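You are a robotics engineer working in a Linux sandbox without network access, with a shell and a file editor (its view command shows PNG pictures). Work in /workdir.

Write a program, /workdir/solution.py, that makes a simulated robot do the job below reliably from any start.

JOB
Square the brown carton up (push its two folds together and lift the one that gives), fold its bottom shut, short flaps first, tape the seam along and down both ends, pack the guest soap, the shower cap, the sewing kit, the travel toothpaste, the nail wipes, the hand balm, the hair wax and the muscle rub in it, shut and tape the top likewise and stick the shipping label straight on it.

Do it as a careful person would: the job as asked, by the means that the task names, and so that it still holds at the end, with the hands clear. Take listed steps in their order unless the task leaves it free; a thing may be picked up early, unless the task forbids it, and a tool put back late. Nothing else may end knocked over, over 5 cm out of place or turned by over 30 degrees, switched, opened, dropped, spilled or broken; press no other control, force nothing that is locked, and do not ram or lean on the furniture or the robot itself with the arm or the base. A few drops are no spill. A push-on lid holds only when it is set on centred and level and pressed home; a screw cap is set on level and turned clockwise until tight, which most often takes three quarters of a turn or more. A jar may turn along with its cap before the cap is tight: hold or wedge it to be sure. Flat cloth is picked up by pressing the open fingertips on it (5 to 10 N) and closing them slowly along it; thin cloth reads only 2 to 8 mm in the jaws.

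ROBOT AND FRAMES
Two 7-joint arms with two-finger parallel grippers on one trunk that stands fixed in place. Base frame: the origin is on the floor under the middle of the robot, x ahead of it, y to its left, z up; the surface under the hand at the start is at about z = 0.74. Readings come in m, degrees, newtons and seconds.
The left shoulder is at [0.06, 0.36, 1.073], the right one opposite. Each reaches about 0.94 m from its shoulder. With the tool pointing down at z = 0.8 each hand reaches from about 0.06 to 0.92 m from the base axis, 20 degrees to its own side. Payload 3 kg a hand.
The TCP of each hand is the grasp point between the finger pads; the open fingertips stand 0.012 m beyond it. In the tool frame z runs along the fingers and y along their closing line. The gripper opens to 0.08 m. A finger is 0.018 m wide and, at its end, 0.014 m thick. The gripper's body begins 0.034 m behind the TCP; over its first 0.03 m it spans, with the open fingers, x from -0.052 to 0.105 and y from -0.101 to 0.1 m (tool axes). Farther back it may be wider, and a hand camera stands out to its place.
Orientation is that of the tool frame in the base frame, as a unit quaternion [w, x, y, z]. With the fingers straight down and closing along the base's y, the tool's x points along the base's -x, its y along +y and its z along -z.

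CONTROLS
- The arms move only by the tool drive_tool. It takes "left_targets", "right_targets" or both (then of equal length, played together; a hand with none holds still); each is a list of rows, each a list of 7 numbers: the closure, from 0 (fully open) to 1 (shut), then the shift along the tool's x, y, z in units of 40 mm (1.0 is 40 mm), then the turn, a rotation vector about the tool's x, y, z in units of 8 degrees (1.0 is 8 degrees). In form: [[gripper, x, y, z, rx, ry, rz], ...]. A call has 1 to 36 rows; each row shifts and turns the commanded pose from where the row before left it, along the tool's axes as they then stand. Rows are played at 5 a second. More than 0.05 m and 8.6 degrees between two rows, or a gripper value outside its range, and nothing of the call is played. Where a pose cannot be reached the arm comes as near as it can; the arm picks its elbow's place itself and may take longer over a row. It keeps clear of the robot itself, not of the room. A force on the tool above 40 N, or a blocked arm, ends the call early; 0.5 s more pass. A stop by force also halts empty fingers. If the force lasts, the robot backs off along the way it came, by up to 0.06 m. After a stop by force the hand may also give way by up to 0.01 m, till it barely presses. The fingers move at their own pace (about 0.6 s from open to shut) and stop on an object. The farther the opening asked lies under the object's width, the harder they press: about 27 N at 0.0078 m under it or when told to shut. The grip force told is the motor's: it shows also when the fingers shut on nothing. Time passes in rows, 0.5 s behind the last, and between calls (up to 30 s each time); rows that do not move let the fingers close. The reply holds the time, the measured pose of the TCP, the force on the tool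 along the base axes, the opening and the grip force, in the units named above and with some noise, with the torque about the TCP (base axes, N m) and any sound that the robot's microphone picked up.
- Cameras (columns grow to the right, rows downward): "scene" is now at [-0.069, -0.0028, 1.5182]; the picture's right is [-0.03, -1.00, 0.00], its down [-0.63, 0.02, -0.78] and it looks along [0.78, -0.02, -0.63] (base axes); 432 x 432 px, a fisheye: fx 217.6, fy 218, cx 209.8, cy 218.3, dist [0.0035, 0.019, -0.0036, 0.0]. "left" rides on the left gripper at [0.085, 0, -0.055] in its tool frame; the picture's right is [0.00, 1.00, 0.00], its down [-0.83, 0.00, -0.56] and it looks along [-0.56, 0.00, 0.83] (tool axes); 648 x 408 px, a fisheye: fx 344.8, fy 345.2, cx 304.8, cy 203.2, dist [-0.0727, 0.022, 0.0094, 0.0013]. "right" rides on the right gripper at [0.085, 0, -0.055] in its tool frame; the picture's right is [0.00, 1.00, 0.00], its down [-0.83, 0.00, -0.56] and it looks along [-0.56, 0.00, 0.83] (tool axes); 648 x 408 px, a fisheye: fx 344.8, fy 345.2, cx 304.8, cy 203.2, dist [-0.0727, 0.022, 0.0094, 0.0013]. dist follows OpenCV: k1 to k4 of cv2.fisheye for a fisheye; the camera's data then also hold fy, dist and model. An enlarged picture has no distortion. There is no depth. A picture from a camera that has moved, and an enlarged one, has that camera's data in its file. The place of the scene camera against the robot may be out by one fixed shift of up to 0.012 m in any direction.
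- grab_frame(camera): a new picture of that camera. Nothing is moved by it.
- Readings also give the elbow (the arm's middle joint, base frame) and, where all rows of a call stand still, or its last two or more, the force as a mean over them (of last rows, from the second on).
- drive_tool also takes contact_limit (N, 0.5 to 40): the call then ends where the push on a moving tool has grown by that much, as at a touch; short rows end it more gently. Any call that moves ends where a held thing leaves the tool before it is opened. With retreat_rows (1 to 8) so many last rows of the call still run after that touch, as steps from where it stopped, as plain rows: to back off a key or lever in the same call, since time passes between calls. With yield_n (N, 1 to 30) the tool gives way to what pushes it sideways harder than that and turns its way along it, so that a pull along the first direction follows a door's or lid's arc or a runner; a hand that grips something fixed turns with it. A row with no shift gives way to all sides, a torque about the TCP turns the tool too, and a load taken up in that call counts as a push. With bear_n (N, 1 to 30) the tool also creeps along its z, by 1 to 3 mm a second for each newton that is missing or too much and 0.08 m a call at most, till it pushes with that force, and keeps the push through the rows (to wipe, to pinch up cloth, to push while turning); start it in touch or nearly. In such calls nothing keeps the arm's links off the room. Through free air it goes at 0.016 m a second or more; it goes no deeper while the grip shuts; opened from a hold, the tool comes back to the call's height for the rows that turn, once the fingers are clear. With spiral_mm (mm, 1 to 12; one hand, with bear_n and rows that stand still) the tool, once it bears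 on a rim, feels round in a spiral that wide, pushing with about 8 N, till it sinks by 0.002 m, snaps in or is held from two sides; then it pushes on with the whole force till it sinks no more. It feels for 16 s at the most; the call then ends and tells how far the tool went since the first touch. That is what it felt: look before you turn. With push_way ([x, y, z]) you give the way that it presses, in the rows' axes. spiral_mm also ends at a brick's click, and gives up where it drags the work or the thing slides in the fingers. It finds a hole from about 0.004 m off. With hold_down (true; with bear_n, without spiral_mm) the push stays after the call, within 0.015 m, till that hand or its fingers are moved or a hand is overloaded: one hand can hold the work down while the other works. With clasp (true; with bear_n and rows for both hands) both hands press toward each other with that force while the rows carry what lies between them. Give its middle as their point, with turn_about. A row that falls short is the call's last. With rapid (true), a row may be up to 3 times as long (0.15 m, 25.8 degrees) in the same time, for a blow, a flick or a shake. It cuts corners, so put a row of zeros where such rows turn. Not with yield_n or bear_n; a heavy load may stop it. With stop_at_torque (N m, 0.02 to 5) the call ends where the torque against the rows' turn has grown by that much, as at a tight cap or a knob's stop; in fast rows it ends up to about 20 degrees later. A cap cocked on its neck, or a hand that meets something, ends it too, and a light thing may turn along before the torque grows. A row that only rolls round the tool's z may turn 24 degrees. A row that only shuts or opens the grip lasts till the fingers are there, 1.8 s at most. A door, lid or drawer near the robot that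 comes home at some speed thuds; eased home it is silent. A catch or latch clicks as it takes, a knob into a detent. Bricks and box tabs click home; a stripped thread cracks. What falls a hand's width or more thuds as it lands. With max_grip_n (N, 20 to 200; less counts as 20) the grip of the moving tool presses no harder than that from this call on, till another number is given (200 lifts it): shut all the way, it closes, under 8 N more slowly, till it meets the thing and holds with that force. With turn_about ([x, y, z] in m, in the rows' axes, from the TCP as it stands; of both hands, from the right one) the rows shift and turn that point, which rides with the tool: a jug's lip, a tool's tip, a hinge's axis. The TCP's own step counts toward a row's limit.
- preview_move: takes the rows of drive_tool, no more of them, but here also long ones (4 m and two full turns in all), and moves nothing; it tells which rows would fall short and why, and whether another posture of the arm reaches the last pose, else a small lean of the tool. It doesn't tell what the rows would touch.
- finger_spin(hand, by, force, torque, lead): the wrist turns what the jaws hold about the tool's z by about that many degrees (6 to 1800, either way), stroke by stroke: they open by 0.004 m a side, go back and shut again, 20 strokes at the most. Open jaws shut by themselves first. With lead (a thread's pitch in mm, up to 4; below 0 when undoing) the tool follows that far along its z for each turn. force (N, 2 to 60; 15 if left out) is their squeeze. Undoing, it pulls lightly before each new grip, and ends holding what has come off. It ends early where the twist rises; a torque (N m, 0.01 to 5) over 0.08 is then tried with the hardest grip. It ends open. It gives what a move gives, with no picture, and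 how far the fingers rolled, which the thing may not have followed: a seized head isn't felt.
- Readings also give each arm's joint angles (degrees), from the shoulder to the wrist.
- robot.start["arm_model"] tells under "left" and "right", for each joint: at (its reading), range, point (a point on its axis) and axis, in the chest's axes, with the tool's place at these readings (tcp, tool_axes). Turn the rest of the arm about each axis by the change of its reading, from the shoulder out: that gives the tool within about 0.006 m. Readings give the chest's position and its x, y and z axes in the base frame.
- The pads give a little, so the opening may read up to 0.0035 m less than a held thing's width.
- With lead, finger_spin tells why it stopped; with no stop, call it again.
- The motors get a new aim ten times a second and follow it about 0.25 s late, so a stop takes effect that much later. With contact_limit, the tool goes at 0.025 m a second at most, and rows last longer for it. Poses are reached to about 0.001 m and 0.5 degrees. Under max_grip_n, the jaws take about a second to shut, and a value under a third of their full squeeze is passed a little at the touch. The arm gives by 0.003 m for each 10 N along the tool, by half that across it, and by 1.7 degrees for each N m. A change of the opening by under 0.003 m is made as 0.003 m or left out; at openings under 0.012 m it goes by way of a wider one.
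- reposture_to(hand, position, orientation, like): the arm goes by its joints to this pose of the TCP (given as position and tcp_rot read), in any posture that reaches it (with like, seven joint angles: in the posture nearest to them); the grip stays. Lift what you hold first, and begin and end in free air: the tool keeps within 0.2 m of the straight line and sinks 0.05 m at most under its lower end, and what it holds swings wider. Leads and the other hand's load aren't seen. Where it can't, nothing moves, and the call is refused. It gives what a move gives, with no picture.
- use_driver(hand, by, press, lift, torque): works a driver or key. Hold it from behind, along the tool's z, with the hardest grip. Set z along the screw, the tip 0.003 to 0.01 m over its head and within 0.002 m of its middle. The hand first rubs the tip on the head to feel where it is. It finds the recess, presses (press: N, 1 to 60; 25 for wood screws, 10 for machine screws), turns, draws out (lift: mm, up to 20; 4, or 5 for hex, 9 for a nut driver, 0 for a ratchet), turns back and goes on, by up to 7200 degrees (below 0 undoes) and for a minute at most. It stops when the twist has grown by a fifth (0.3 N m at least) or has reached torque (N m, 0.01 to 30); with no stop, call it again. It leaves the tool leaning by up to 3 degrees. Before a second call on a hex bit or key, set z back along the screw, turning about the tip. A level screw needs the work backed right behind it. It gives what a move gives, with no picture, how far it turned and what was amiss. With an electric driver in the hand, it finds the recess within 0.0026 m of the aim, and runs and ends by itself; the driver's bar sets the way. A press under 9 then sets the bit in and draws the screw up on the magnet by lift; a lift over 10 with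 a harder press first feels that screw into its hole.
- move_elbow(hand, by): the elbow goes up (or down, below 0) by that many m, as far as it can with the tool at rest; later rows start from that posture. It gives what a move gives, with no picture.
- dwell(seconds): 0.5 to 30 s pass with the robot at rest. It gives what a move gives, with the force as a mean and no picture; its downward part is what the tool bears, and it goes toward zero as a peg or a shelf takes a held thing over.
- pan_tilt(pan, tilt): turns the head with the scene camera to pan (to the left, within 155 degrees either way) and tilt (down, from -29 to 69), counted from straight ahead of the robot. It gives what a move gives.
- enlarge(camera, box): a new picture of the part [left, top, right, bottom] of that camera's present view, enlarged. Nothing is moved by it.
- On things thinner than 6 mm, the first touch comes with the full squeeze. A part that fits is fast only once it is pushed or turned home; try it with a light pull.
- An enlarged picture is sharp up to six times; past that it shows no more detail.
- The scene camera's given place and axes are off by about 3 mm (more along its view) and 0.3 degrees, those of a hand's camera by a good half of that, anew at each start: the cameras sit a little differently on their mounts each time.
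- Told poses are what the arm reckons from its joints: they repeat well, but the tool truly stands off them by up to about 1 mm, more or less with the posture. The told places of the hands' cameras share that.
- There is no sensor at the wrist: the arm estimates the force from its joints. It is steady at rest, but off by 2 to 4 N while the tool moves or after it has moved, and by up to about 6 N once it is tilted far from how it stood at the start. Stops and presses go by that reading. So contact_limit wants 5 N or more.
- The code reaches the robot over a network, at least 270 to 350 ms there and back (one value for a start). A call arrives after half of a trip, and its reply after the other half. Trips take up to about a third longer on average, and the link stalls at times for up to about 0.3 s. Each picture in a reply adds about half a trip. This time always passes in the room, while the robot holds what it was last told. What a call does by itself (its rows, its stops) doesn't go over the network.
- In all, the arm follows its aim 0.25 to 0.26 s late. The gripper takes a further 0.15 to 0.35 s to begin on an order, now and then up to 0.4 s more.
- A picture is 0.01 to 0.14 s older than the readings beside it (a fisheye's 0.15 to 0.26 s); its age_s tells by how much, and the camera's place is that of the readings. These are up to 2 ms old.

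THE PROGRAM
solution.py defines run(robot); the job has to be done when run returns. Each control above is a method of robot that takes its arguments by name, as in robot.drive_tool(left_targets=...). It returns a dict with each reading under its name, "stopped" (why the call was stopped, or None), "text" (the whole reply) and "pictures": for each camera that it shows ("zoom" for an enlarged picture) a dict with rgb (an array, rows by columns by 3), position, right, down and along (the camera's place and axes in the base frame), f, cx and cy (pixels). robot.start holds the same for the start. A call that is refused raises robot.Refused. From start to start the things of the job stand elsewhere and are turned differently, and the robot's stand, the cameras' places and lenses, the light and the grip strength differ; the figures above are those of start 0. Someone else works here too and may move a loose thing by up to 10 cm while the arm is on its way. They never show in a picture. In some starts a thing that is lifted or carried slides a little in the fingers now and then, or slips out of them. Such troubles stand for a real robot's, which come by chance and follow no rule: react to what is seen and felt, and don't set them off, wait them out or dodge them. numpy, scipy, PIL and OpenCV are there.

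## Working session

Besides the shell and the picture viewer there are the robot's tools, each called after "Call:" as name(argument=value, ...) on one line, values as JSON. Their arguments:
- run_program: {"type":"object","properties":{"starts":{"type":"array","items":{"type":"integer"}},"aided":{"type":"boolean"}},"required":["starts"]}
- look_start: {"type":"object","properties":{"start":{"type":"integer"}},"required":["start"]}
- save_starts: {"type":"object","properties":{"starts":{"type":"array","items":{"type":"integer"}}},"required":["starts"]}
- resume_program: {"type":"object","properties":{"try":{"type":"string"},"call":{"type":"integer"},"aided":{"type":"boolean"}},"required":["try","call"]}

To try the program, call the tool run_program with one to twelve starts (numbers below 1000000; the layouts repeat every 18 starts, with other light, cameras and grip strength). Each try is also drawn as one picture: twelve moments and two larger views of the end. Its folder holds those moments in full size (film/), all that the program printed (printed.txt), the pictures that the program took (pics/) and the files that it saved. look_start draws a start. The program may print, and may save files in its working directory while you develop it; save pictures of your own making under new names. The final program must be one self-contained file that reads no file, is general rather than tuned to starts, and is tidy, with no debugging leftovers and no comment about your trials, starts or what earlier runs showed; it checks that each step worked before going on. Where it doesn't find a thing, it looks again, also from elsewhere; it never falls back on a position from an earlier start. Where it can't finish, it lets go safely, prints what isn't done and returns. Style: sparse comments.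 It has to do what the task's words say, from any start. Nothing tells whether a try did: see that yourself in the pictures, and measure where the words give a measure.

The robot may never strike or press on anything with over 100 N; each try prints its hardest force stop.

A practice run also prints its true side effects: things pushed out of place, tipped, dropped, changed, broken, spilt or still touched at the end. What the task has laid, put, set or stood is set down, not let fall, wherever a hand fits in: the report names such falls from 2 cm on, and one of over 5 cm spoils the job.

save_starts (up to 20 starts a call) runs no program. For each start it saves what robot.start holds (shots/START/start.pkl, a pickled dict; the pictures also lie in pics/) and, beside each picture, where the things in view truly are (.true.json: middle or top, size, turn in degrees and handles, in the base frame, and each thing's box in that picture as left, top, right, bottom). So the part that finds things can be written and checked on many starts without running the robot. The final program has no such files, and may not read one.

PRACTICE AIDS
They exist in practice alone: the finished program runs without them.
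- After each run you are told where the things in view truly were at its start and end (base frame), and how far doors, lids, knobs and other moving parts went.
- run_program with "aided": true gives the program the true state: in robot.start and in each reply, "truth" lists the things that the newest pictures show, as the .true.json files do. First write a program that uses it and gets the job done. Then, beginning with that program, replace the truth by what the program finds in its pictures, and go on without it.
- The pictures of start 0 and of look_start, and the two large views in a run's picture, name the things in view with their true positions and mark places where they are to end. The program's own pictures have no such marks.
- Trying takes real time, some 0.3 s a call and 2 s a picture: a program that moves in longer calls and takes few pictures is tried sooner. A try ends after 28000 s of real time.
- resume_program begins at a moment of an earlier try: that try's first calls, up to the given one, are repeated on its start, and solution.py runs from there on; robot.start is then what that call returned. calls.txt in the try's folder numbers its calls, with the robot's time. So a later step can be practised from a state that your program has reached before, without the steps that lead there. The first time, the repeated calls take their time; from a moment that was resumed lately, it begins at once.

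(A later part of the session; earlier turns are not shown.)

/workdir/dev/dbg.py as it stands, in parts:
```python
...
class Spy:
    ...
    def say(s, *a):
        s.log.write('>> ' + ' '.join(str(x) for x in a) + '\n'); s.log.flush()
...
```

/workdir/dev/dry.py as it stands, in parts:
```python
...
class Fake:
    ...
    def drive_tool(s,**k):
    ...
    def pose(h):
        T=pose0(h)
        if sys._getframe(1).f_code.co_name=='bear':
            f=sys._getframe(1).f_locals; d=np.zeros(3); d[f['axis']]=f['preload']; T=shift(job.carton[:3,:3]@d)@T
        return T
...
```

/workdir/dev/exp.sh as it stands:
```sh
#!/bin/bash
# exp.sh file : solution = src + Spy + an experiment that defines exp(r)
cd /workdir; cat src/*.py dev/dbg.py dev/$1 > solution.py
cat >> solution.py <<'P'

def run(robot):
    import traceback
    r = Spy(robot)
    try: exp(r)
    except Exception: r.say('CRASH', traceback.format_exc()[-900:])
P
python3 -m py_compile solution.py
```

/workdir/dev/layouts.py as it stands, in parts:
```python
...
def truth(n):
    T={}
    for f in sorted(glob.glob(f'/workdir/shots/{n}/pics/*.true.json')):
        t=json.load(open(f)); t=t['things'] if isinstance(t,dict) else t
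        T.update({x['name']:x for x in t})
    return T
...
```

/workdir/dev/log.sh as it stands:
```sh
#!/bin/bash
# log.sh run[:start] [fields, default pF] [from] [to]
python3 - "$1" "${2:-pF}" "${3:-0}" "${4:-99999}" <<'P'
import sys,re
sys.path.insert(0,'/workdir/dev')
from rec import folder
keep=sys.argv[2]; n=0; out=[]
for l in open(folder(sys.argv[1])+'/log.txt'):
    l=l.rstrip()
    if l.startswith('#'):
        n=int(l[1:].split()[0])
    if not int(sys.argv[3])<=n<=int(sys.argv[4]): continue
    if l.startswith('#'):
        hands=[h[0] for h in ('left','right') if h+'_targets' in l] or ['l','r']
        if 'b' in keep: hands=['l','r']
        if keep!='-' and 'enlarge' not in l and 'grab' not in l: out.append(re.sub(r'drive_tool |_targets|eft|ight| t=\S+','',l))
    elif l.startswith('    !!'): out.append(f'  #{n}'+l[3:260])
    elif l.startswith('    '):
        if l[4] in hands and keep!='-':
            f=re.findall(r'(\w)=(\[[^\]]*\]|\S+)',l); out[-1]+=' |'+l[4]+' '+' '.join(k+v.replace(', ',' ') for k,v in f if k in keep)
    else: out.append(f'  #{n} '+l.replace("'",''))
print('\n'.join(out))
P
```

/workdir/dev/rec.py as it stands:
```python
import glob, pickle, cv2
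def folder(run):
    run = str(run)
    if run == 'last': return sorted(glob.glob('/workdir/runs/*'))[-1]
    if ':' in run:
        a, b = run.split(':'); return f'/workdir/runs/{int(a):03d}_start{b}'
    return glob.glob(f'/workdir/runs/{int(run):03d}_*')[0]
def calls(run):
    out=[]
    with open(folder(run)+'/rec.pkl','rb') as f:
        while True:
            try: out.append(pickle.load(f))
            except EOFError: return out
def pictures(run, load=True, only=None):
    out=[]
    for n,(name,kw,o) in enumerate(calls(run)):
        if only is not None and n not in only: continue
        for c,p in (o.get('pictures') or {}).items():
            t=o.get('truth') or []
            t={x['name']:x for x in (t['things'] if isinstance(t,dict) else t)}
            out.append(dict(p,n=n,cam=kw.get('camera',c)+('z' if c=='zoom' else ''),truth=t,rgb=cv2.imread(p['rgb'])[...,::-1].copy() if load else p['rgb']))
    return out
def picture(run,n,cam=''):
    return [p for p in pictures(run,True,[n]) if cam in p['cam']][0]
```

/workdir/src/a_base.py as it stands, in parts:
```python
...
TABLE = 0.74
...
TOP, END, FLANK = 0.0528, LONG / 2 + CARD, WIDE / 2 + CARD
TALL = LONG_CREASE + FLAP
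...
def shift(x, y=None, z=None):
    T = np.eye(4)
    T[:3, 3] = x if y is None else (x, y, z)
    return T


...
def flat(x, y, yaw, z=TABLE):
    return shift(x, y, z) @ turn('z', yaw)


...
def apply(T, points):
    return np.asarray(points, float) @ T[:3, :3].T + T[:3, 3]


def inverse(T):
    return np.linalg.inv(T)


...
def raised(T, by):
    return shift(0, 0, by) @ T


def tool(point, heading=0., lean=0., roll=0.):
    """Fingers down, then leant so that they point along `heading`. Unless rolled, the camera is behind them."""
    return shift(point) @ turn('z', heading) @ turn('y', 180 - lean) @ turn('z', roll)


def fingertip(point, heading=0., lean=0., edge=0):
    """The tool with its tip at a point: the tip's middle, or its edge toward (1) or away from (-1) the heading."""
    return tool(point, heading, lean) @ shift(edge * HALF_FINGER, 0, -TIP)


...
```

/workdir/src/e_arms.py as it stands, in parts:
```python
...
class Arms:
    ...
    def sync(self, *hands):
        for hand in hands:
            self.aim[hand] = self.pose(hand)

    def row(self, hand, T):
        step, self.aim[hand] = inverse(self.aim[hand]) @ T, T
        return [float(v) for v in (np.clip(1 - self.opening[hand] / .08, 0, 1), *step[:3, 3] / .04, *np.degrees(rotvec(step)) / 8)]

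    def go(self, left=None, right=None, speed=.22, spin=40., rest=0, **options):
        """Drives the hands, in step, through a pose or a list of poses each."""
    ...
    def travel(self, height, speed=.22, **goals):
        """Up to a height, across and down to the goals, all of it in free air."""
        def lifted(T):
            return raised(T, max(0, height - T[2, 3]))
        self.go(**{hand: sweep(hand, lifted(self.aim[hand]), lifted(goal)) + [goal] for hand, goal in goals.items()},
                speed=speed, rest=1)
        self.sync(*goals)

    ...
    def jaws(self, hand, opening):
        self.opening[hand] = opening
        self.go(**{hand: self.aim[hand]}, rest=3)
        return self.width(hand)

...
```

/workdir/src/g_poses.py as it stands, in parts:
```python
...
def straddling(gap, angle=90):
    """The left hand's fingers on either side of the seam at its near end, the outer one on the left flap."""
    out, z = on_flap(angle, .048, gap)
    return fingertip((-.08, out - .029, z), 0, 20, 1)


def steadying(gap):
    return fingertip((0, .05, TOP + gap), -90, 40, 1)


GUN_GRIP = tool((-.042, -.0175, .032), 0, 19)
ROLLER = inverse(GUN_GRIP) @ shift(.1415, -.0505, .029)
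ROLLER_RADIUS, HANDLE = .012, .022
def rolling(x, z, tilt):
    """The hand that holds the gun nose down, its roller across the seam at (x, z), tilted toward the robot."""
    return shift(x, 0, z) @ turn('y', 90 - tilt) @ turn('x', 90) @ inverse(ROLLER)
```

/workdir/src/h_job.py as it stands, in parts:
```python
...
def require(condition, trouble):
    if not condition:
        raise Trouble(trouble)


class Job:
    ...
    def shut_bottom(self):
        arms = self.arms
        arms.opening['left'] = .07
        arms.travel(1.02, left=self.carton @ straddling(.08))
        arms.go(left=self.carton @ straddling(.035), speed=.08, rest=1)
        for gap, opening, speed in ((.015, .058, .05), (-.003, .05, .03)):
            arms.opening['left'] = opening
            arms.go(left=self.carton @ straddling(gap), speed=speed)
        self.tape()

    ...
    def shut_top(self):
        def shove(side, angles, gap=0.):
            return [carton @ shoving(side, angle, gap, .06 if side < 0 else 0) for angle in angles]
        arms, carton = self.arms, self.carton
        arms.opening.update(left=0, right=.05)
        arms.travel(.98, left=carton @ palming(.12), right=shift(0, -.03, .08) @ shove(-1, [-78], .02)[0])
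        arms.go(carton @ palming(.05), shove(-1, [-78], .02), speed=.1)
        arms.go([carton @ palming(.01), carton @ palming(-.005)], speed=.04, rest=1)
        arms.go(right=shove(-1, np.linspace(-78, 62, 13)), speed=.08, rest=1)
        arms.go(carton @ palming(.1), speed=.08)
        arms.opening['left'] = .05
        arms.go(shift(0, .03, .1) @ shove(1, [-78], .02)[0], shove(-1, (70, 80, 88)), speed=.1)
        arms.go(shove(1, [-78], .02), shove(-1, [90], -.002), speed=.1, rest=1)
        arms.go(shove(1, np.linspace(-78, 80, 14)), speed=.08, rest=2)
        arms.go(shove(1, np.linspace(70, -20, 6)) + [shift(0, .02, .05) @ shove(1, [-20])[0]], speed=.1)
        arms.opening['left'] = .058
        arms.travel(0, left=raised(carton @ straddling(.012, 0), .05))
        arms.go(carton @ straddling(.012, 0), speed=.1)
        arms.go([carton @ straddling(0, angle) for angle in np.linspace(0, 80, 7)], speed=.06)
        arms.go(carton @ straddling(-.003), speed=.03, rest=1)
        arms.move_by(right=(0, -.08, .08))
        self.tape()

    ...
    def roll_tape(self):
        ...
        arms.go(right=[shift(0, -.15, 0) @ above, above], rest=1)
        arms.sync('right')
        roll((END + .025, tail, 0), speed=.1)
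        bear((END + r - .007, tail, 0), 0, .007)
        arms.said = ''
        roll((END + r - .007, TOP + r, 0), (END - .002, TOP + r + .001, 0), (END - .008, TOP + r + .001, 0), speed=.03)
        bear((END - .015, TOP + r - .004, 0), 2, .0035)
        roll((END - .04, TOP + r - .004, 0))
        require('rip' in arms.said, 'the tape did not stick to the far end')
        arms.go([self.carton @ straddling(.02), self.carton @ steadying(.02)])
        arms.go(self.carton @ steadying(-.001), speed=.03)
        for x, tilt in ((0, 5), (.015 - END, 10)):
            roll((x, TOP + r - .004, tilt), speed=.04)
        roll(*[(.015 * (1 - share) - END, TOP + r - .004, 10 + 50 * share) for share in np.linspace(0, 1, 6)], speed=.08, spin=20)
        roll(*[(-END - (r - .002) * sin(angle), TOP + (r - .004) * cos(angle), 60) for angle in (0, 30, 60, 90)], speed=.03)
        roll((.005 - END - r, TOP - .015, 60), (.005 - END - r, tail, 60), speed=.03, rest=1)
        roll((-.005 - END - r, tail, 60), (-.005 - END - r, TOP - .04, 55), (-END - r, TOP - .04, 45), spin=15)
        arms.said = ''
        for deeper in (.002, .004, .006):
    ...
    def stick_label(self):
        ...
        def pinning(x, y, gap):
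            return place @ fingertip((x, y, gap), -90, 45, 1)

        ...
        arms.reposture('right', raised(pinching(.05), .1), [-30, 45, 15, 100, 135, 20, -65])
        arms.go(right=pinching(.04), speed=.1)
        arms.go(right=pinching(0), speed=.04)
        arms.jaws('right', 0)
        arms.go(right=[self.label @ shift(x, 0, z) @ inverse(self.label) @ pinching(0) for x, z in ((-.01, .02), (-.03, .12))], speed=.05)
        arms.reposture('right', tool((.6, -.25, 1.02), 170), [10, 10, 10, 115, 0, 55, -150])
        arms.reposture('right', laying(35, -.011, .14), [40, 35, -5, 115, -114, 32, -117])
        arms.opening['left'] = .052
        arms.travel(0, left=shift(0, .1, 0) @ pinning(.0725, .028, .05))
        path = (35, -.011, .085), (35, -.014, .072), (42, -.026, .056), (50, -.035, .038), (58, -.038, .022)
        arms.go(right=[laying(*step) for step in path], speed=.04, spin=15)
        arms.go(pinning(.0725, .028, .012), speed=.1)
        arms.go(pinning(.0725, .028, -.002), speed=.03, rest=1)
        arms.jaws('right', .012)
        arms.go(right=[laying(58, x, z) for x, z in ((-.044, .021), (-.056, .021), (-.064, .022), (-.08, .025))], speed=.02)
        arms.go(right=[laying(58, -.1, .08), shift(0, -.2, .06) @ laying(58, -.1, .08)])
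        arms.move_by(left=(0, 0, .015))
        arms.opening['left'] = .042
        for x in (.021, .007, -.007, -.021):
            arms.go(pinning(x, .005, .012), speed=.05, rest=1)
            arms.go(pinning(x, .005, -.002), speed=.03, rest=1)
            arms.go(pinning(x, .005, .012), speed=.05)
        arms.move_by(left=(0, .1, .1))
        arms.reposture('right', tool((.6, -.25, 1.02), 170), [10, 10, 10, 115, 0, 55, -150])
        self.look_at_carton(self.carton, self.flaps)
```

Call:
resume_program(try="050_start38", call=104, aided=true)

```text
start 38: the program ran to its end; ended at 354 s after 60 calls; force stops 0; side effects: parcel back bottom is still touched; parcel front bottom is still touched; parcel gun is still touched; picture: runs/053_start38/film.png
truly, at the start (base frame, m): guest soap middle [0.647, 0.246, 0.753], turned -34.0 degrees; brown carton inside top [0.641, -0.004, 0.818], turned -102.0 degrees; shower cap middle [0.902, 0.102, 0.752], turned -12.0 degrees; sewing kit middle [0.846, -0.164, 0.751], turned -95.0 degrees; travel toothpaste middle [0.589, 0.382, 0.753], turned -54.0 degrees; nail wipes middle [0.843, 0.24, 0.755], turned 135.0 degrees; hand balm middle [0.568, 0.293, 0.758], turned -8.0 degrees; hair wax middle [0.806, 0.32, 0.758], turned -136.0 degrees; muscle rub middle [0.78, 0.158, 0.758], turned -116.0 degrees; shipping label middle [0.77, -0.518, 0.815], turned -89.0 degrees; brown carton back bottom flap middle [0.567, -0.142, 0.751], turned to 0.0 degrees (shut 90.0, open 0.0); brown carton back wall middle [0.654, -0.16, 0.751], turned to 178.0 degrees (shut 90.0, open 0.0); brown carton right bottom flap middle [0.563, -0.177, 0.744], turned to -0.0 degrees (shut 90.0, open 0.0); brown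 carton back top flap middle [0.741, -0.179, 0.751], turned to 0.0 degrees (shut 90.0, open 0.0); brown carton front bottom flap middle [0.598, 0.005, 0.742], turned to 0.0 degrees (shut 90.0, open 0.0); brown carton left bottom flap middle [0.609, 0.038, 0.748], turned to 0.0 degrees (shut 90.0, open 0.0)
truly, at the end (base frame, m): brown carton middle [0.719, 0.096, 0.866], turned 151.0 degrees; guest soap middle [0.661, 0.288, 0.753], turned -30.0 degrees; brown carton inside top [0.681, 0.029, 0.911], turned 151.0 degrees; shower cap middle [0.81, 0.399, 0.752], turned 0.0 degrees; sewing kit middle [0.61, -0.45, 0.751], turned -90.0 degrees; travel toothpaste middle [0.589, 0.382, 0.753], turned -54.0 degrees; nail wipes middle [0.843, 0.24, 0.755], turned 135.0 degrees; hand balm middle [0.568, 0.293, 0.758], turned -8.0 degrees; hair wax middle [0.806, 0.32, 0.758], turned -136.0 degrees; shipping label middle [0.77, -0.518, 0.815], turned -89.0 degrees; brown carton right bottom flap middle [0.613, 0.065, 0.913], turned to 90.8 degrees (shut 90.0, open 0.0); brown carton front bottom flap middle [0.7, 0.062, 0.917], turned to 90.4 degrees (shut 90.0, open 0.0); brown carton back bottom flap middle [0.656, -0.002, 0.917], turned to 90.3 degrees (shut 90.0, open 0.0); red tape gun middle [0.443, -0.158, 1.088], turned -37.0 degrees; brown carton right wall middle [0.581, 0.085, 0.866], turned to 87.4 degrees (shut 90.0, open 0.0); brown carton left bottom flap middle [0.743, -0.005, 0.912], turned to 92.1 degrees (shut 90.0, open 0.0)
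truly, parts that move: brown carton back bottom flap turns from 90 (shut) to 0 (open) degrees: 0 at the start, 0 to 90.3 on the way, 90.3 at the end; brown carton back wall turns from 90 (shut) to 0 (open) degrees: 178 at the start, 92.4 to 178 on the way, 92.6 at the end; brown carton right bottom flap turns from 90 (shut) to 0 (open) degrees: -0 at the start, -0 to 90.9 on the way, 90.8 at the end; brown carton back top flap turns from 90 (shut) to 0 (open) degrees: 0 at the start, 0 to 1.4 on the way, 1.4 at the end; brown carton front bottom flap turns from 90 (shut) to 0 (open) degrees: 0 at the start, 0 to 90.4 on the way, 90.4 at the end; brown carton left bottom flap turns from 90 (shut) to 0 (open) degrees: 0 at the start, 0 to 92.1 on the way, 92.1 at the end; brown carton right wall turns from 90 (shut) to 0 (open) degrees: 87.6 at the start, 87.4 to 87.6 on the way, 87.4 at the end; brown carton right top flap turns from 90 (shut) to 0 (open) degrees: -0 at the start, -0 to -0 on the way, -0 at the end
```

```bash
cd /workdir && dev/log.sh last FMwg
```

```text
#1 r=4 |r F[-0.8 0.1 0.7] M[-0.25 0.03 0.08] w0.0554 g0.2
#2 r=1 contact_limit=12 |r F[0.4 -2.2 1.4] M[-0.08 0.13 -0.01] w0.0554 g0.1
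#3 r=4 |r F[-0.6 -1.2 2.1] M[-0.15 0.08 0.03] w0.022 g21.2
#4 r=4 max_grip_n=100 |r F[-0.6 -1.1 2.1] M[-0.15 0.1 0.01] w0.022 g21.3
#5 r=4 |r F[-0.5 -1.6 -2.7] M[0.18 0.12 -0.04] w0.022 g20.9
  #6 >> gun in hand [-0.0387  0.0171  0.017 ] [-0.0387  0.0175  0.0165] 1 -2.0
#7 r=5 |r F[-0.6 0.2 -3.0] M[-0.16 0.39 0.09] w0.022 g20.9
#8 r=20 |r F[-2.9 2.5 -4.0] M[-0.19 -0.02 -0.31] w0.022 g21.3
  #9 >> gun in hand [-0.0412  0.0181  0.016 ] [-0.0387  0.0175  0.0165] 90 76.0
#10 r=6 |r F[-2.5 1.0 -2.5] M[-0.42 -0.09 -0.17] w0.022 g21.5
#11 r=8 |r F[2.2 1.9 -3.7] M[-0.31 -0.6 -0.09] w0.0221 g21.0
  #11 >> lag [ 3.7619 -0.3318 -0.4569]
#12 r=4 |r F[0.9 2.2 -3.9] M[-0.26 -0.61 -0.41] w0.0221 g20.7
  #12 >> lag [ 2.9296 -0.1936 -1.088 ]
#13 r=3 |r F[-1.4 2.2 -2.3] M[-0.56 -0.12 -0.38] w0.022 g21.0
#14 r=2 |r F[-1.9 0.6 -2.4] M[-0.23 -0.01 -0.12] w0.022 g21.4
#15 r=8 |r F[1.7 1.4 -2.0] M[-0.45 -0.65 -0.54] w0.0221 g20.9
  #15 >> lag [ 4.4778 -1.2544 -0.7569]
#16 r=4 |r F[-0.1 2.0 -4.4] M[-0.37 -0.65 -0.58] w0.0222 g20.8
  #16 >> lag [ 3.5991 -1.3303 -2.0656]
#17 r=3 |r F[-3.4 2.1 -0.7] M[-0.62 0.0 -0.53] w0.022 g20.8
#18 r=2 |r F[-1.1 -0.4 -2.8] M[-0.24 -0.02 -0.07] w0.022 g20.7
#19 r=9 |r F[2.8 2.6 -1.6] M[-0.37 -0.58 -0.28] w0.0224 g21.2
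  #19 >> lag [ 3.6612 -0.8286 -1.1685]
#20 r=4 |r F[1.7 2.4 -2.9] M[-0.42 -0.64 -0.36] w0.0224 g21.0
  #20 >> lag [ 3.2652 -0.306  -0.9344]
#21 r=3 |r F[-3.3 1.5 -3.3] M[-0.12 -0.23 -0.33] w0.022 g20.9
#22 r=2 |r F[-2.4 3.4 -1.6] M[-0.52 0.03 -0.18] w0.022 g20.6
#23 r=10 |r F[3.3 1.1 -1.2] M[-0.32 -0.9 -0.25] w0.0227 g21.6
  #23 >> lag [ 4.2026  0.577  -1.3213]
#24 r=4 |r F[0.3 2.3 -2.9] M[-0.27 -0.77 -0.59] w0.0227 g20.8
  #24 >> lag [ 3.9774  0.3261 -1.6532]
#25 r=3 |r F[-1.2 2.7 -1.9] M[-0.48 0.03 -0.16] w0.022 g21.3
#26 r=2 |r F[-1.9 1.2 -2.8] M[-0.25 -0.04 -0.15] w0.022 g20.7
#27 r=11 |r F[1.9 1.4 -2.0] M[-0.18 -0.81 -0.26] w0.0231 g21.1
  #27 >> lag [ 3.9595  0.6144 -1.0867]
#28 r=4 |r F[0.3 -0.4 -2.9] M[-0.29 -0.71 -0.63] w0.0231 g21.6
  #28 >> lag [ 3.4843  0.2231 -1.6041]
#29 r=4 |r F[-3.3 2.1 -2.6] M[-0.44 -0.15 -0.24] w0.022 g21.3
#30 r=2 |r F[-2.5 1.9 -1.3] M[-0.65 -0.21 -0.27] w0.022 g20.6
#31 r=12 |r F[2.9 1.5 -2.2] M[-0.37 -0.8 -0.04] w0.0236 g20.7
  #31 >> lag [ 4.2105  0.5455 -2.0083]
#32 r=4 |r F[0.7 0.8 -2.7] M[-0.45 -0.71 -0.47] w0.0236 g21.8
  #32 >> lag [ 4.078   0.5463 -2.3041]
#33 r=4 |r F[-4.2 2.1 -2.6] M[-0.52 -0.11 -0.37] w0.022 g21.3
#34 r=2 |r F[-1.1 1.0 -3.0] M[-0.27 0.03 0.05] w0.022 g20.6
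#35 r=13 |r F[2.7 2.1 -2.0] M[-0.21 -0.73 -0.14] w0.024 g21.0
  #35 >> lag [ 5.4684  0.5034 -1.3727]
#36 r=4 |r F[1.3 0.5 -4.6] M[0.12 -0.58 -0.52] w0.0241 g21.4
  #36 >> lag [ 3.9761  0.2817 -1.4532]
#37 r=5 |r F[-2.7 2.1 -2.6] M[-0.41 -0.25 -0.31] w0.022 g20.8
  #37 >> pre 0.03
#38 r=4 |r F[-1.2 1.9 -2.5] M[-0.28 -0.38 -0.34] w0.022 g21.5
#39 r=11 |r F[0.9 1.5 2.1] M[-0.44 -1.01 -0.39] w0.0226 g21.0
  #39 !! heard: rip
#40 r=3 |r F[2.6 1.6 -0.7] M[-0.74 -0.93 -0.1] w0.0236 g20.7
  #40 !! heard: rip
  #40 >> lag [ 3.8551  0.16   -2.3344]
#41 r=4 |r F[1.6 2.2 -2.0] M[-0.34 -0.7 -0.56] w0.0264 g21.4
  #42 >> gun in hand [-0.0464  0.0279  0.0148] [-0.0387  0.0175  0.0165] 86 -17.0
#43 l=13 |l F[-3.6 -2.1 4.6] M[0.09 0.15 -0.18] w0.0504 g0.8
#44 l=4 |l F[-6.6 -0.4 17.8] M[-0.01 0.0 -0.16] w0.0498 g0.1
#45 l=3 |l F[-8.2 0.5 26.7] M[-0.04 0.04 -0.18] w0.0498 g0.0
#46 l=2 |l F[-10.2 2.6 33.2] M[-0.03 0.07 -0.18] w0.0498 g0.0
#47 l=2 |l F[-10.6 2.7 35.3] M[-0.03 0.1 -0.17] w0.0498 g0.1
#48 r=12 |r F[-2.1 1.6 -2.9] M[-0.2 -0.02 -0.21] w0.022 g20.3
  #48 !! heard: snap
#49 r=15 |r F[-0.7 0.5 -2.6] M[-0.08 0.05 -0.25] w0.022 g21.0
#50 r=16 |r F[-1.2 2.1 -2.0] M[-0.32 0.36 -0.27] w0.022 g21.5
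#51 r=3 |r F[-0.7 2.3 -1.9] M[-0.31 0.17 -0.17] w0.022 g21.1
#52 r=13 |r F[-2.5 1.8 -1.0] M[-0.34 0.15 -0.34] w0.022 g20.9
  #52 >> lag [-1.2615  0.9144 -1.3207]
#53 r=14 |r F[-2.9 0.3 -2.0] M[-0.42 0.18 -0.22] w0.022 g20.8
#54 r=5 |r F[-2.3 3.0 -1.8] M[-0.44 0.0 -0.37] w0.022 g21.5
#55 r=3 |r F[-2.2 2.4 -1.7] M[-0.48 0.03 -0.28] w0.022 g20.8
#56 r=3 |r F[-1.3 1.5 -1.6] M[-0.45 0.19 -0.18] w0.022 g20.8
#57 r=2 |r F[-1.7 0.9 -2.4] M[-0.34 0.13 -0.31] w0.022 g20.8
  #58 >> gun in hand [-0.0598  0.0171 -0.0013] [-0.0387  0.0175  0.0165] 72 -37.0
#59 r=4 |r F[-1.0 1.4 -2.3] M[-0.25 0.23 -0.31] w0.022 g20.9
```

```bash
cd /workdir && grep -n -E "def (tip|fingertip|straddle|side_hold|pin|hold)" -A6 dev/e24.py | head -60; grep -n "edge" dev/e24.py | head -20; grep -E "^    l p=\[0.6[34][0-9]*, 0.0[56]" runs/046_start35/log.txt | cut -c1-90 | uniq -w 30 | head -8
```

```text
211:    def straddle(t, gap=0., w=.05):
212-        u = np.radians(t); rr = .048
213-        y = B / 2 + TH / 2 - rr * np.sin(u) + (TH / 2 + gap) * np.cos(u); z = .051 + rr * np.cos(u) + (TH / 2 + gap) * np.sin(u)
214-        return U @ tool([-.08, y - w / 2, z], 0, 20) @ shift(0.009, 0, -TIP)
215-    a.go(shift(0, 0, .05) @ straddle(0, .012), open_left=.058); a.go(straddle(0, .012), speed=.1); sn()
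216-    a.go([straddle(t, 0, .058) for t in np.linspace(0, 80, 7)], speed=.06, rest=2); sn()
217-    a.go(straddle(90, -.003, .058), speed=.03, rest=2); sn()
159:        # t<0: finger's side on the flap's edge
183:    def edge(t, s, gap, lean=20):
```

```bash
cd /workdir && grep -n -E "0\.009|\.009|HALF" dev/e24.py dev/e19.py dev/core.py | cut -c1-230; grep -n "def tool" -A8 dev/core.py; sed -n '/^def tape/,/^def /p' dev/e24.py | cut -c1-200 | head -50
```

```text
dev/e24.py:20:    L = lambda y, z, lean=10: C @ tool([0, y, z], 90, -lean) @ shift(-0.009, 0, -TIP)
dev/e24.py:21:    R = lambda y, z, lean=8: C @ tool([0, y, z], -90, lean) @ shift(-0.009, 0, -TIP)
dev/e24.py:48:        return [G @ tool([0, s * (A / 2 + TH + gap), 0], 90 * s, -lean) @ shift(-0.009, 0, -TIP) for s in (1, -1)]
dev/e24.py:83:        lift = .009 * abs(np.cos(u + np.radians(lean)))
dev/e24.py:92:    hold = lambda z: W @ tool([-.08, 0, TOP + z], 0, 20) @ shift(0.009, 0, -TIP)
dev/e24.py:97:    side = lambda z: W @ tool([0, .05, TOP + z], -90, 40) @ shift(0.009, 0, -TIP)
dev/e24.py:128:        return [G @ tool([0, s * (B / 2 + TH + gap), 0], 90 * s, -lean) @ shift(-0.009, 0, -TIP) for s in (1, -1)]
dev/e24.py:147:        u = np.radians(t); o = side * (TH / 2 + gap + .009 * abs(np.cos(u + np.radians(lean))))
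dev/e24.py:166:        return U @ tool([0, s * y, z], -90 * s, lean) @ shift(0.009, 0, .025 - TIP)
dev/e24.py:196:        p = h + .075 * d + .015 * f - (.009 + gap) * g if t < -lean else h + np.interp(t, (-lean, 20), (.06, .048)) * d + n * (.009 * abs(n @ g) + gap)
dev/e24.py:214:        return U @ tool([-.08, y - w / 2, z], 0, 20) @ shift(0.009, 0, -TIP)
dev/e24.py:263:    pin = lambda z: Wl @ tool([.0725, .028, z], -90, 45) @ shift(0.009, 0, -TIP)
dev/e19.py:20:    L = lambda y, z, lean=10: C @ tool([0, y, z], 90, -lean) @ shift(-0.009, 0, -TIP)
dev/e19.py:21:    R = lambda y, z, lean=8: C @ tool([0, y, z], -90, lean) @ shift(-0.009, 0, -TIP)
dev/e19.py:48:        return [G @ tool([0, s * (A / 2 + TH + gap), 0], 90 * s, -lean) @ shift(-0.009, 0, -TIP) for s in (1, -1)]
dev/e19.py:83:        lift = .009 * abs(np.cos(u + np.radians(lean)))
dev/e19.py:92:    hold = lambda z: W @ tool([-.08, 0, TOP + z], 0, 20) @ shift(0.009, 0, -TIP)
dev/e19.py:97:    side = lambda z: W @ tool([0, .05, TOP + z], -90, 40) @ shift(0.009, 0, -TIP)
dev/e19.py:128:        return [G @ tool([0, s * (B / 2 + TH + gap), 0], 90 * s, -lean) @ shift(-0.009, 0, -TIP) for s in (1, -1)]
dev/e19.py:147:        u = np.radians(t); o = side * (TH / 2 + gap + .009 * abs(np.cos(u + np.radians(lean))))
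dev/e19.py:166:        return U @ tool([0, s * y, z], -90 * s, lean) @ shift(0.009, 0, .025 - TIP)
dev/e19.py:196:        p = h + .075 * d + .015 * f - (.009 + gap) * g if t < -lean else h + np.interp(t, (-lean, 20), (.06, .048)) * d + n * (.009 * abs(n @ g) + gap)
dev/e19.py:214:        return U @ tool([-.08, y - w / 2, z], 0, 20) @ shift(0.009, 0, -TIP)
57:def tool(point, heading=0., lean=0., roll=0.):
58-    """Tool pose: fingers down, then leaning so that they point toward `heading`; the camera is on the
59-    side that faces away from the heading, or wherever `roll` about the fingers puts it."""
60-    return shift(point) @ turn('z', heading) @ turn('y', -lean) @ DOWN @ turn('z', roll)
61-
62-
63-def project(pic, points):
64-    d = np.asarray(points, float) - pic['position']
65-    x, y, z = d @ pic['right'], d @ pic['down'], d @ pic['along']
```

```bash
cd /workdir && python3 - <<'E'
def edit(p,*pairs):
    s=open(p).read()
    for a,b in pairs:
        assert a in s,a
        s=s.replace(a,b)
    open(p,'w').write(s)
open('dev/ed.py','w').write('''def edit(p,*pairs):
    s=open('/workdir/'+p).read()
    for a,b in pairs:
        assert a in s,a
        s=s.replace(a,b)
    open('/workdir/'+p,'w').write(s)
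''')
edit('src/g_poses.py',("fingertip((-.08, out - .029, z), 0, 20, 1)","fingertip((-.097, out - .029, z), 0, 20, -1)"),
 ("fingertip((0, .05, TOP + gap), -90, 40, 1)","fingertip((0, .06, TOP + gap), -90, 40, -1)"))
edit('src/h_job.py',("((.015, .058, .05), (-.003, .05, .03))","((.009, .058, .05), (-.009, .05, .03))"),
 ("straddling(.035), speed","straddling(.029), speed"),("straddling(-.003)","straddling(-.009)"),
 ("straddling(.02), self.carton @ steadying(.02)","straddling(.014), self.carton @ steadying(.01)"),("steadying(-.001)","steadying(-.008)"),
 ("fingertip((x, y, gap), -90, 45, 1)","fingertip((x, y, gap), -90, 45, -1)"),
 ("pinning(.0725, .028, -.002)","pinning(.0725, .025, -.006)"),("pinning(.0725, .028,","pinning(.0725, .025,"),
 ("pinning(x, .005, -.002)","pinning(x, .005, -.005)"),("pinning(x, .005, .012)","pinning(x, .005, .008)"),
 ("require('rip' in arms.said","require('heard: rip' in arms.said"))
E
cat > dev/x3.py <<'E'
def exp(r):
    a=Arms(r); a.opening['right']=0
    def look():
        r.grab_frame(camera='right'); t=r.truth['red tape gun']; r.say('gun in hand',apply(inverse(a.pose('right')),t['centre']),t['tilt'])
    carton=flat(.648,.0005,-1,TABLE+TALL); R=ROLLER_RADIUS; tail=TOP-.065
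    def roll(*p,**k): a.go(right=[carton@rolling(*q) for q in p],**{'speed':.035,**k})
    def lag(): r.say('lag',(inverse(carton) @ (a.pose('right') - a.aim['right']) @ ROLLER)[:3, 3]*1e3)
    for back,pre,dz,rapid in ((.012,.012,0,0),(.03,.015,0,0),(.06,.02,0,1)):
        roll((END+R+back,tail+dz,0),speed=.1,rest=1); a.said=''
        rows=[a.row('right',carton@rolling(END+R-pre,tail,0)),a.row('right',carton@rolling(END+R-.007,tail,0))]
        a.now=r.drive_tool(right_targets=rows,rapid=bool(rapid)); a.said+=a.now['text']; lag()
        roll((END+R-.007,tail+.035,0),speed=.03); lag(); look()
        if 'heard: rip' in a.said: break
        roll((END+.025,tail+.035,0),speed=.05)
E
dev/exp.sh x3.py
```

```text
(no output)
```

Call:
resume_program(try="053_start38", call=114, aided=true)

```text
start 38: the program ran to its end; ended at 272 s after 11 calls; force stops 0; side effects: parcel back bottom is still touched; parcel front bottom is still touched; parcel gun is still touched; picture: runs/054_start38/film.png
truly, at the start (base frame, m): guest soap middle [0.647, 0.246, 0.753], turned -34.0 degrees; brown carton inside top [0.641, -0.004, 0.818], turned -102.0 degrees; shower cap middle [0.902, 0.102, 0.752], turned -12.0 degrees; sewing kit middle [0.846, -0.164, 0.751], turned -95.0 degrees; travel toothpaste middle [0.589, 0.382, 0.753], turned -54.0 degrees; nail wipes middle [0.843, 0.24, 0.755], turned 135.0 degrees; hand balm middle [0.568, 0.293, 0.758], turned -8.0 degrees; hair wax middle [0.806, 0.32, 0.758], turned -136.0 degrees; muscle rub middle [0.78, 0.158, 0.758], turned -116.0 degrees; shipping label middle [0.77, -0.518, 0.815], turned -89.0 degrees; brown carton back bottom flap middle [0.567, -0.142, 0.751], turned to 0.0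 degrees (shut 90.0, open 0.0); brown carton back wall middle [0.654, -0.16, 0.751], turned to 178.0 degrees (shut 90.0, open 0.0); brown carton right bottom flap middle [0.563, -0.177, 0.744], turned to -0.0 degrees (shut 90.0, open 0.0); brown carton back top flap middle [0.741, -0.179, 0.751], turned to 0.0 degrees (shut 90.0, open 0.0); brown carton front bottom flap middle [0.598, 0.005, 0.742], turned to 0.0 degrees (shut 90.0, open 0.0); brown carton left bottom flap middle [0.609, 0.038, 0.748], turned to 0.0 degrees (shut 90.0, open 0.0)
truly, at the end (base frame, m): brown carton middle [0.648, 0.077, 0.866], turned 179.0 degrees; guest soap middle [0.661, 0.288, 0.753], turned -30.0 degrees; brown carton inside top [0.647, 0.0, 0.911], turned 179.0 degrees; shower cap middle [0.81, 0.399, 0.752], turned 0.0 degrees; sewing kit middle [0.61, -0.45, 0.751], turned -90.0 degrees; travel toothpaste middle [0.589, 0.382, 0.753], turned -54.0 degrees; hand balm middle [0.568, 0.293, 0.758], turned -8.0 degrees; hair wax middle [0.806, 0.32, 0.758], turned -136.0 degrees; shipping label middle [0.77, -0.518, 0.815], turned -89.0 degrees; brown carton right bottom flap middle [0.57, 0.0, 0.913], turned to 90.0 degrees (shut 90.0, open 0.0); brown carton right wall middle [0.532, 0.002, 0.866], turned to 87.6 degrees (shut 90.0, open 0.0); red tape gun middle [0.867, -0.003, 1.005], turned 70.0 degrees; brown carton back bottom flap middle [0.64, -0.039, 0.917], turned to 90.3 degrees (shut 90.0, open 0.0); brown carton front bottom flap middle [0.647, 0.039, 0.917], turned to 90.3 degrees (shut 90.0, open 0.0); brown carton back wall middle [0.64, -0.077, 0.866], turned to 92.4 degrees (shut 90.0, open 0.0); brown carton right top flap middle [0.532, 0.002, 0.781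], turned to -0.0 degrees (shut 90.0, open 0.0)
truly, parts that move: brown carton back bottom flap turns from 90 (shut) to 0 (open) degrees: 0 at the start, 0 to 90.3 on the way, 90.3 at the end; brown carton back wall turns from 90 (shut) to 0 (open) degrees: 178 at the start, 92.4 to 178 on the way, 92.4 at the end; brown carton right bottom flap turns from 90 (shut) to 0 (open) degrees: -0 at the start, -0 to 90 on the way, 90 at the end; brown carton back top flap turns from 90 (shut) to 0 (open) degrees: 0 at the start, 0 to 1.4 on the way, 1.4 at the end; brown carton front bottom flap turns from 90 (shut) to 0 (open) degrees: 0 at the start, 0 to 90.3 on the way, 90.3 at the end; brown carton left bottom flap turns from 90 (shut) to 0 (open) degrees: 0 at the start, 0 to 90.1 on the way, 90.1 at the end; brown carton right wall turns from 90 (shut) to 0 (open) degrees: 87.6 at the start, 87.6 to 87.6 on the way, 87.6 at the end; brown carton right top flap turns from 90 (shut) to 0 (open) degrees: -0 at the start, -0 to -0 on the way, -0 at the end
```

```bash
cd /workdir && dev/log.sh last FMw
```

```text
#1 r=2 |r F[-2.5 2.2 -3.0] M[-0.44 0.0 -0.28] w0.022
#2 r=2 rapid=False |r F[0.5 2.2 -2.5] M[-0.4 -0.27 -0.4] w0.022
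  #2 >> lag [ 2.2196 -0.0806  0.2757]
#3 r=6 |r F[-0.9 1.1 -2.1] M[-0.45 -0.49 -0.41] w0.022
  #3 >> lag [ 2.5273 -0.3212 -0.58  ]
  #4 >> gun in hand [-0.04    0.0172  0.0164] 90
#5 r=3 |r F[-1.5 2.7 -3.1] M[-0.32 -0.16 -0.33] w0.022
#6 r=3 |r F[-1.2 1.3 -1.7] M[-0.41 0.04 -0.35] w0.022
#7 r=2 rapid=False |r F[-0.5 0.7 -3.4] M[-0.45 -0.26 -0.28] w0.0221
  #7 >> lag [ 1.3515 -0.7801 -0.3352]
#8 r=6 |r F[-0.3 1.9 -3.4] M[-0.38 -0.2 -0.55] w0.022
  #8 >> lag [1.9821 0.6205 0.1929]
  #9 >> gun in hand [-0.0397  0.0174  0.0163] 90
#10 r=3 |r F[-1.0 0.2 -2.8] M[-0.25 0.12 -0.23] w0.022
#11 r=4 |r F[-3.2 1.3 -2.7] M[-0.37 -0.12 -0.53] w0.022
  #11 !! right hand out of reach, approached as far as the arm can: row 3 (row 3: the arm is stretched; short by 0.02 m and 0.0 degrees)
  #11 >> CRASH Traceback (most recent call last):
  #11   File "solution.py", line 1445, in run
  #11   File "solution.py", line 1435, in exp |r 
  #11   File "solution.py", line 1432, in roll
  #11   File "solution.py", line 542, in go |r 
  #11 <run_path>.Trouble: a pose is out of reach
  #11 
```

```bash
cd /workdir && for r in 026 027 028; do n=$(awk '/^#/{n=$1} /heard: rip/{print n; exit}' runs/${r}_*/log.txt | tr -d '#'); echo run $r first rip $n; dev/log.sh $((10#$r)) pFMw $((n-5)) $((n+1)) | cut -c1-150; done; dev/log.sh 50:36 pFMw 327 330
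```

```text
run 026 first rip 90
  #85 >> {right B: 90.2, right wall: 87.4, back B: 90.3, front B: 90.3} {carton: ([0.644, 0.084, 0.866], 180.0, 90)}
#87 r=6 |r p[0.794 0.0052 1.0369] F[6.1 -2.1 -3.5] M[0.06 -0.43 0.55] w0.0219
  #88 >> {right B: 90.2, right wall: 87.4, back B: 90.3, front B: 90.3} {carton: ([0.644, 0.084, 0.867], 180.0, 90)}
#90 r=11 |r p[0.794 0.0053 1.0819] F[3.6 -1.5 -5.4] M[0.13 -0.45 0.16] w0.0219
  #90 !! heard: rip
  #91 >> {right B: 90.2, right wall: 87.4, back B: 90.3, front B: 90.3} {carton: ([0.643, 0.084, 0.867], 180.0, 90)}
run 027 first rip 85
#80 r=11 |r p[0.6787 -0.3583 1.0209] F[1.0 -0.6 -4.0] M[-0.04 0.49 0.01] w0.0219
#81 r=16 |r p[0.8272 -0.1444 1.1502] F[0.5 0.5 -3.3] M[-0.22 0.46 0.36] w0.0219
#82 r=14 |r p[0.8269 0.0063 1.0365] F[-1.3 -0.1 -2.8] M[-0.05 0.28 0.17] w0.0219
#83 r=3 |r p[0.8026 0.0056 1.035] F[0.9 0.7 -4.4] M[0.05 0.49 0.52] w0.0219
#84 r=6 |r p[0.7928 0.0058 1.0369] F[6.5 -0.4 -3.3] M[-0.05 -0.52 0.48] w0.0219
#85 r=14 |r p[0.7935 0.0056 1.1021] F[3.8 -0.1 -3.7] M[0.26 -0.51 0.35] w0.0221
  #85 !! heard: rip, rip
#86 r=8 |r p[0.7857 0.0057 1.1138] F[5.1 -0.2 -3.8] M[0.01 -0.25 0.6] w0.0219
run 028 first rip 86
#81 r=11 |r p[0.6787 -0.3584 1.0204] F[-0.3 0.7 -6.0] M[-0.04 0.37 0.08] w0.0219
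#82 r=16 |r p[0.8274 -0.1461 1.1513] F[0.9 -0.9 -3.2] M[-0.16 0.24 0.34] w0.0219
#83 r=14 |r p[0.8275 0.0059 1.0364] F[1.1 0.0 -3.2] M[0.12 0.32 0.51] w0.0219
#84 r=3 |r p[0.803 0.0052 1.0357] F[0.4 -0.1 -2.9] M[-0.11 0.34 0.31] w0.0219
#85 r=6 |r p[0.7938 0.0048 1.0373] F[5.2 0.2 -2.9] M[-0.2 -0.57 0.19] w0.0219
#86 r=14 |r p[0.794 0.005 1.1024] F[4.7 -0.2 -2.6] M[0.04 -0.15 0.22] w0.0219
  #86 !! heard: rip, rip
#87 r=8 |r p[0.7854 0.0053 1.114] F[1.8 0.7 -3.3] M[-0.15 0.32 0.52] w0.0219
#327 r=6 |r p[0.8125 -0.0078 0.964] F[1.9 -2.3 -0.2] M[-0.24 0.13 0.32] w0.0219
#328 r=7 |r p[0.7942 -0.0081 0.9646] F[7.8 -0.3 1.0] M[-0.37 -0.56 0.4] w0.0222
  #328 !! heard: rip
#329 r=16 |r p[0.7801 -0.0064 1.041] F[3.1 -0.1 -1.0] M[-0.26 0.09 0.35] w0.0219
  #329 !! heard: rip, snap, rip, rip
#330 r=4 |r p[0.7737 -0.0065 1.0407] F[5.2 0.3 7.8] M[-0.26 0.32 0.65] w0.0219
  #330 !! heard: rip
```

```bash
cd /workdir && sed -i 's/^GUN_GRIP = .*/GUN_GRIP = tool((-.032, -.0175, .032), 0, 16.5)/' src/g_poses.py && cat > dev/x4.py <<'E'
def exp(r):
    a=Arms(r); a.opening['right']=.055
    gun=flat(.732,-.354,-2)
    def look():
        r.grab_frame(camera='right'); t=r.truth['red tape gun']; r.say('gun in hand',apply(inverse(a.pose('right')),t['centre']),apply(inverse(GUN_GRIP),(0,0,.029)),t['tilt'],t['centre'])
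    a.travel(0,right=gun@shift(-.012,0,.04)@GUN_GRIP)
    a.go(right=gun@shift(-.012,0,0)@GUN_GRIP,contact_limit=12); a.jaws('right',.029)
    a.go(right=gun@shift(.008,0,0)@GUN_GRIP,speed=.03); look(); a.jaws('right',0)
    a.go(right=raised(a.aim['right'],.1),speed=.15); look()
    a.go(right=shift(.66,-.355,1.016)@tool((0,0,0),0,16),speed=.15)
    carton=flat(.648,.0005,-1,TABLE+TALL); R=ROLLER_RADIUS; tail=TOP-.065
    above = carton @ rolling(END + .025, TOP + .05, 0)
    a.go(right=[shift(0, -.15, 0) @ above, above], rest=1); a.sync('right'); look()
    def roll(*p,**k): a.go(right=[carton@rolling(*q) for q in p],**{'speed':.035,**k})
    def lag(): r.say('lag',(inverse(carton) @ (a.pose('right') - a.aim['right']) @ ROLLER)[:3, 3]*1e3)
    for pre in (.007,.010,.013,.018,.025):
        roll((END+.025,tail+.004,0),speed=.1,rest=1); a.said=''
        roll((END+R-pre,tail,0),speed=.02,rest=2); lag()
        roll((END+R-.006,tail,0),(END+R-.006,tail+.035,0),speed=.03); lag(); look()
        if 'heard: rip' in a.said: break
        roll((END+.025,tail+.035,0),speed=.05)
E
dev/exp.sh x4.py
```

```text
(no output)
```

Call:
resume_program(try="050_start38", call=104, aided=true)

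```text
start 38: the program ran to its end; ended at 299 s after 36 calls; force stops 0; side effects: parcel back bottom is still touched; parcel front bottom is still touched; parcel gun is still touched; picture: runs/055_start38/film.png
truly, at the start (base frame, m): guest soap middle [0.647, 0.246, 0.753], turned -34.0 degrees; brown carton inside top [0.641, -0.004, 0.818], turned -102.0 degrees; shower cap middle [0.902, 0.102, 0.752], turned -12.0 degrees; sewing kit middle [0.846, -0.164, 0.751], turned -95.0 degrees; travel toothpaste middle [0.589, 0.382, 0.753], turned -54.0 degrees; nail wipes middle [0.843, 0.24, 0.755], turned 135.0 degrees; hand balm middle [0.568, 0.293, 0.758], turned -8.0 degrees; hair wax middle [0.806, 0.32, 0.758], turned -136.0 degrees; muscle rub middle [0.78, 0.158, 0.758], turned -116.0 degrees; shipping label middle [0.77, -0.518, 0.815], turned -89.0 degrees; brown carton back bottom flap middle [0.567, -0.142, 0.751], turned to 0.0 degrees (shut 90.0, open 0.0); brown carton back wall middle [0.654, -0.16, 0.751], turned to 178.0 degrees (shut 90.0, open 0.0); brown carton right bottom flap middle [0.563, -0.177, 0.744], turned to -0.0 degrees (shut 90.0, open 0.0); brown carton back top flap middle [0.741, -0.179, 0.751], turned to 0.0 degrees (shut 90.0, open 0.0); brown carton front bottom flap middle [0.598, 0.005, 0.742], turned to 0.0 degrees (shut 90.0, open 0.0); brown carton left bottom flap middle [0.609, 0.038, 0.748], turned to 0.0 degrees (shut 90.0, open 0.0)
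truly, at the end (base frame, m): brown carton middle [0.648, 0.077, 0.866], turned 179.0 degrees; guest soap middle [0.661, 0.288, 0.753], turned -30.0 degrees; brown carton inside top [0.647, 0.0, 0.911], turned 179.0 degrees; shower cap middle [0.81, 0.399, 0.752], turned 0.0 degrees; sewing kit middle [0.61, -0.45, 0.751], turned -90.0 degrees; travel toothpaste middle [0.589, 0.382, 0.753], turned -54.0 degrees; hand balm middle [0.568, 0.293, 0.758], turned -8.0 degrees; hair wax middle [0.806, 0.32, 0.758], turned -136.0 degrees; shipping label middle [0.77, -0.518, 0.815], turned -89.0 degrees; brown carton right bottom flap middle [0.57, 0.0, 0.913], turned to 90.0 degrees (shut 90.0, open 0.0); red tape gun middle [0.835, -0.004, 1.028], turned 118.0 degrees; brown carton right wall middle [0.532, 0.001, 0.866], turned to 87.6 degrees (shut 90.0, open 0.0); brown carton back bottom flap middle [0.64, -0.039, 0.917], turned to 90.3 degrees (shut 90.0, open 0.0); brown carton front bottom flap middle [0.647, 0.038, 0.917], turned to 90.3 degrees (shut 90.0, open 0.0); brown carton back wall middle [0.64, -0.077, 0.866], turned to 92.4 degrees (shut 90.0, open 0.0); brown carton right top flap middle [0.532, 0.002, 0.781], turned to -0.0 degrees (shut 90.0, open 0.0)
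truly, parts that move: brown carton back bottom flap turns from 90 (shut) to 0 (open) degrees: 0 at the start, 0 to 90.3 on the way, 90.3 at the end; brown carton back wall turns from 90 (shut) to 0 (open) degrees: 178 at the start, 92.4 to 178 on the way, 92.4 at the end; brown carton right bottom flap turns from 90 (shut) to 0 (open) degrees: -0 at the start, -0 to 90 on the way, 90 at the end; brown carton back top flap turns from 90 (shut) to 0 (open) degrees: 0 at the start, 0 to 1.4 on the way, 1.4 at the end; brown carton front bottom flap turns from 90 (shut) to 0 (open) degrees: 0 at the start, 0 to 90.3 on the way, 90.3 at the end; brown carton left bottom flap turns from 90 (shut) to 0 (open) degrees: 0 at the start, 0 to 90.1 on the way, 90 at the end; brown carton right wall turns from 90 (shut) to 0 (open) degrees: 87.6 at the start, 87.6 to 87.6 on the way, 87.6 at the end; brown carton right top flap turns from 90 (shut) to 0 (open) degrees: -0 at the start, -0 to -0 on the way, -0 at the end
```

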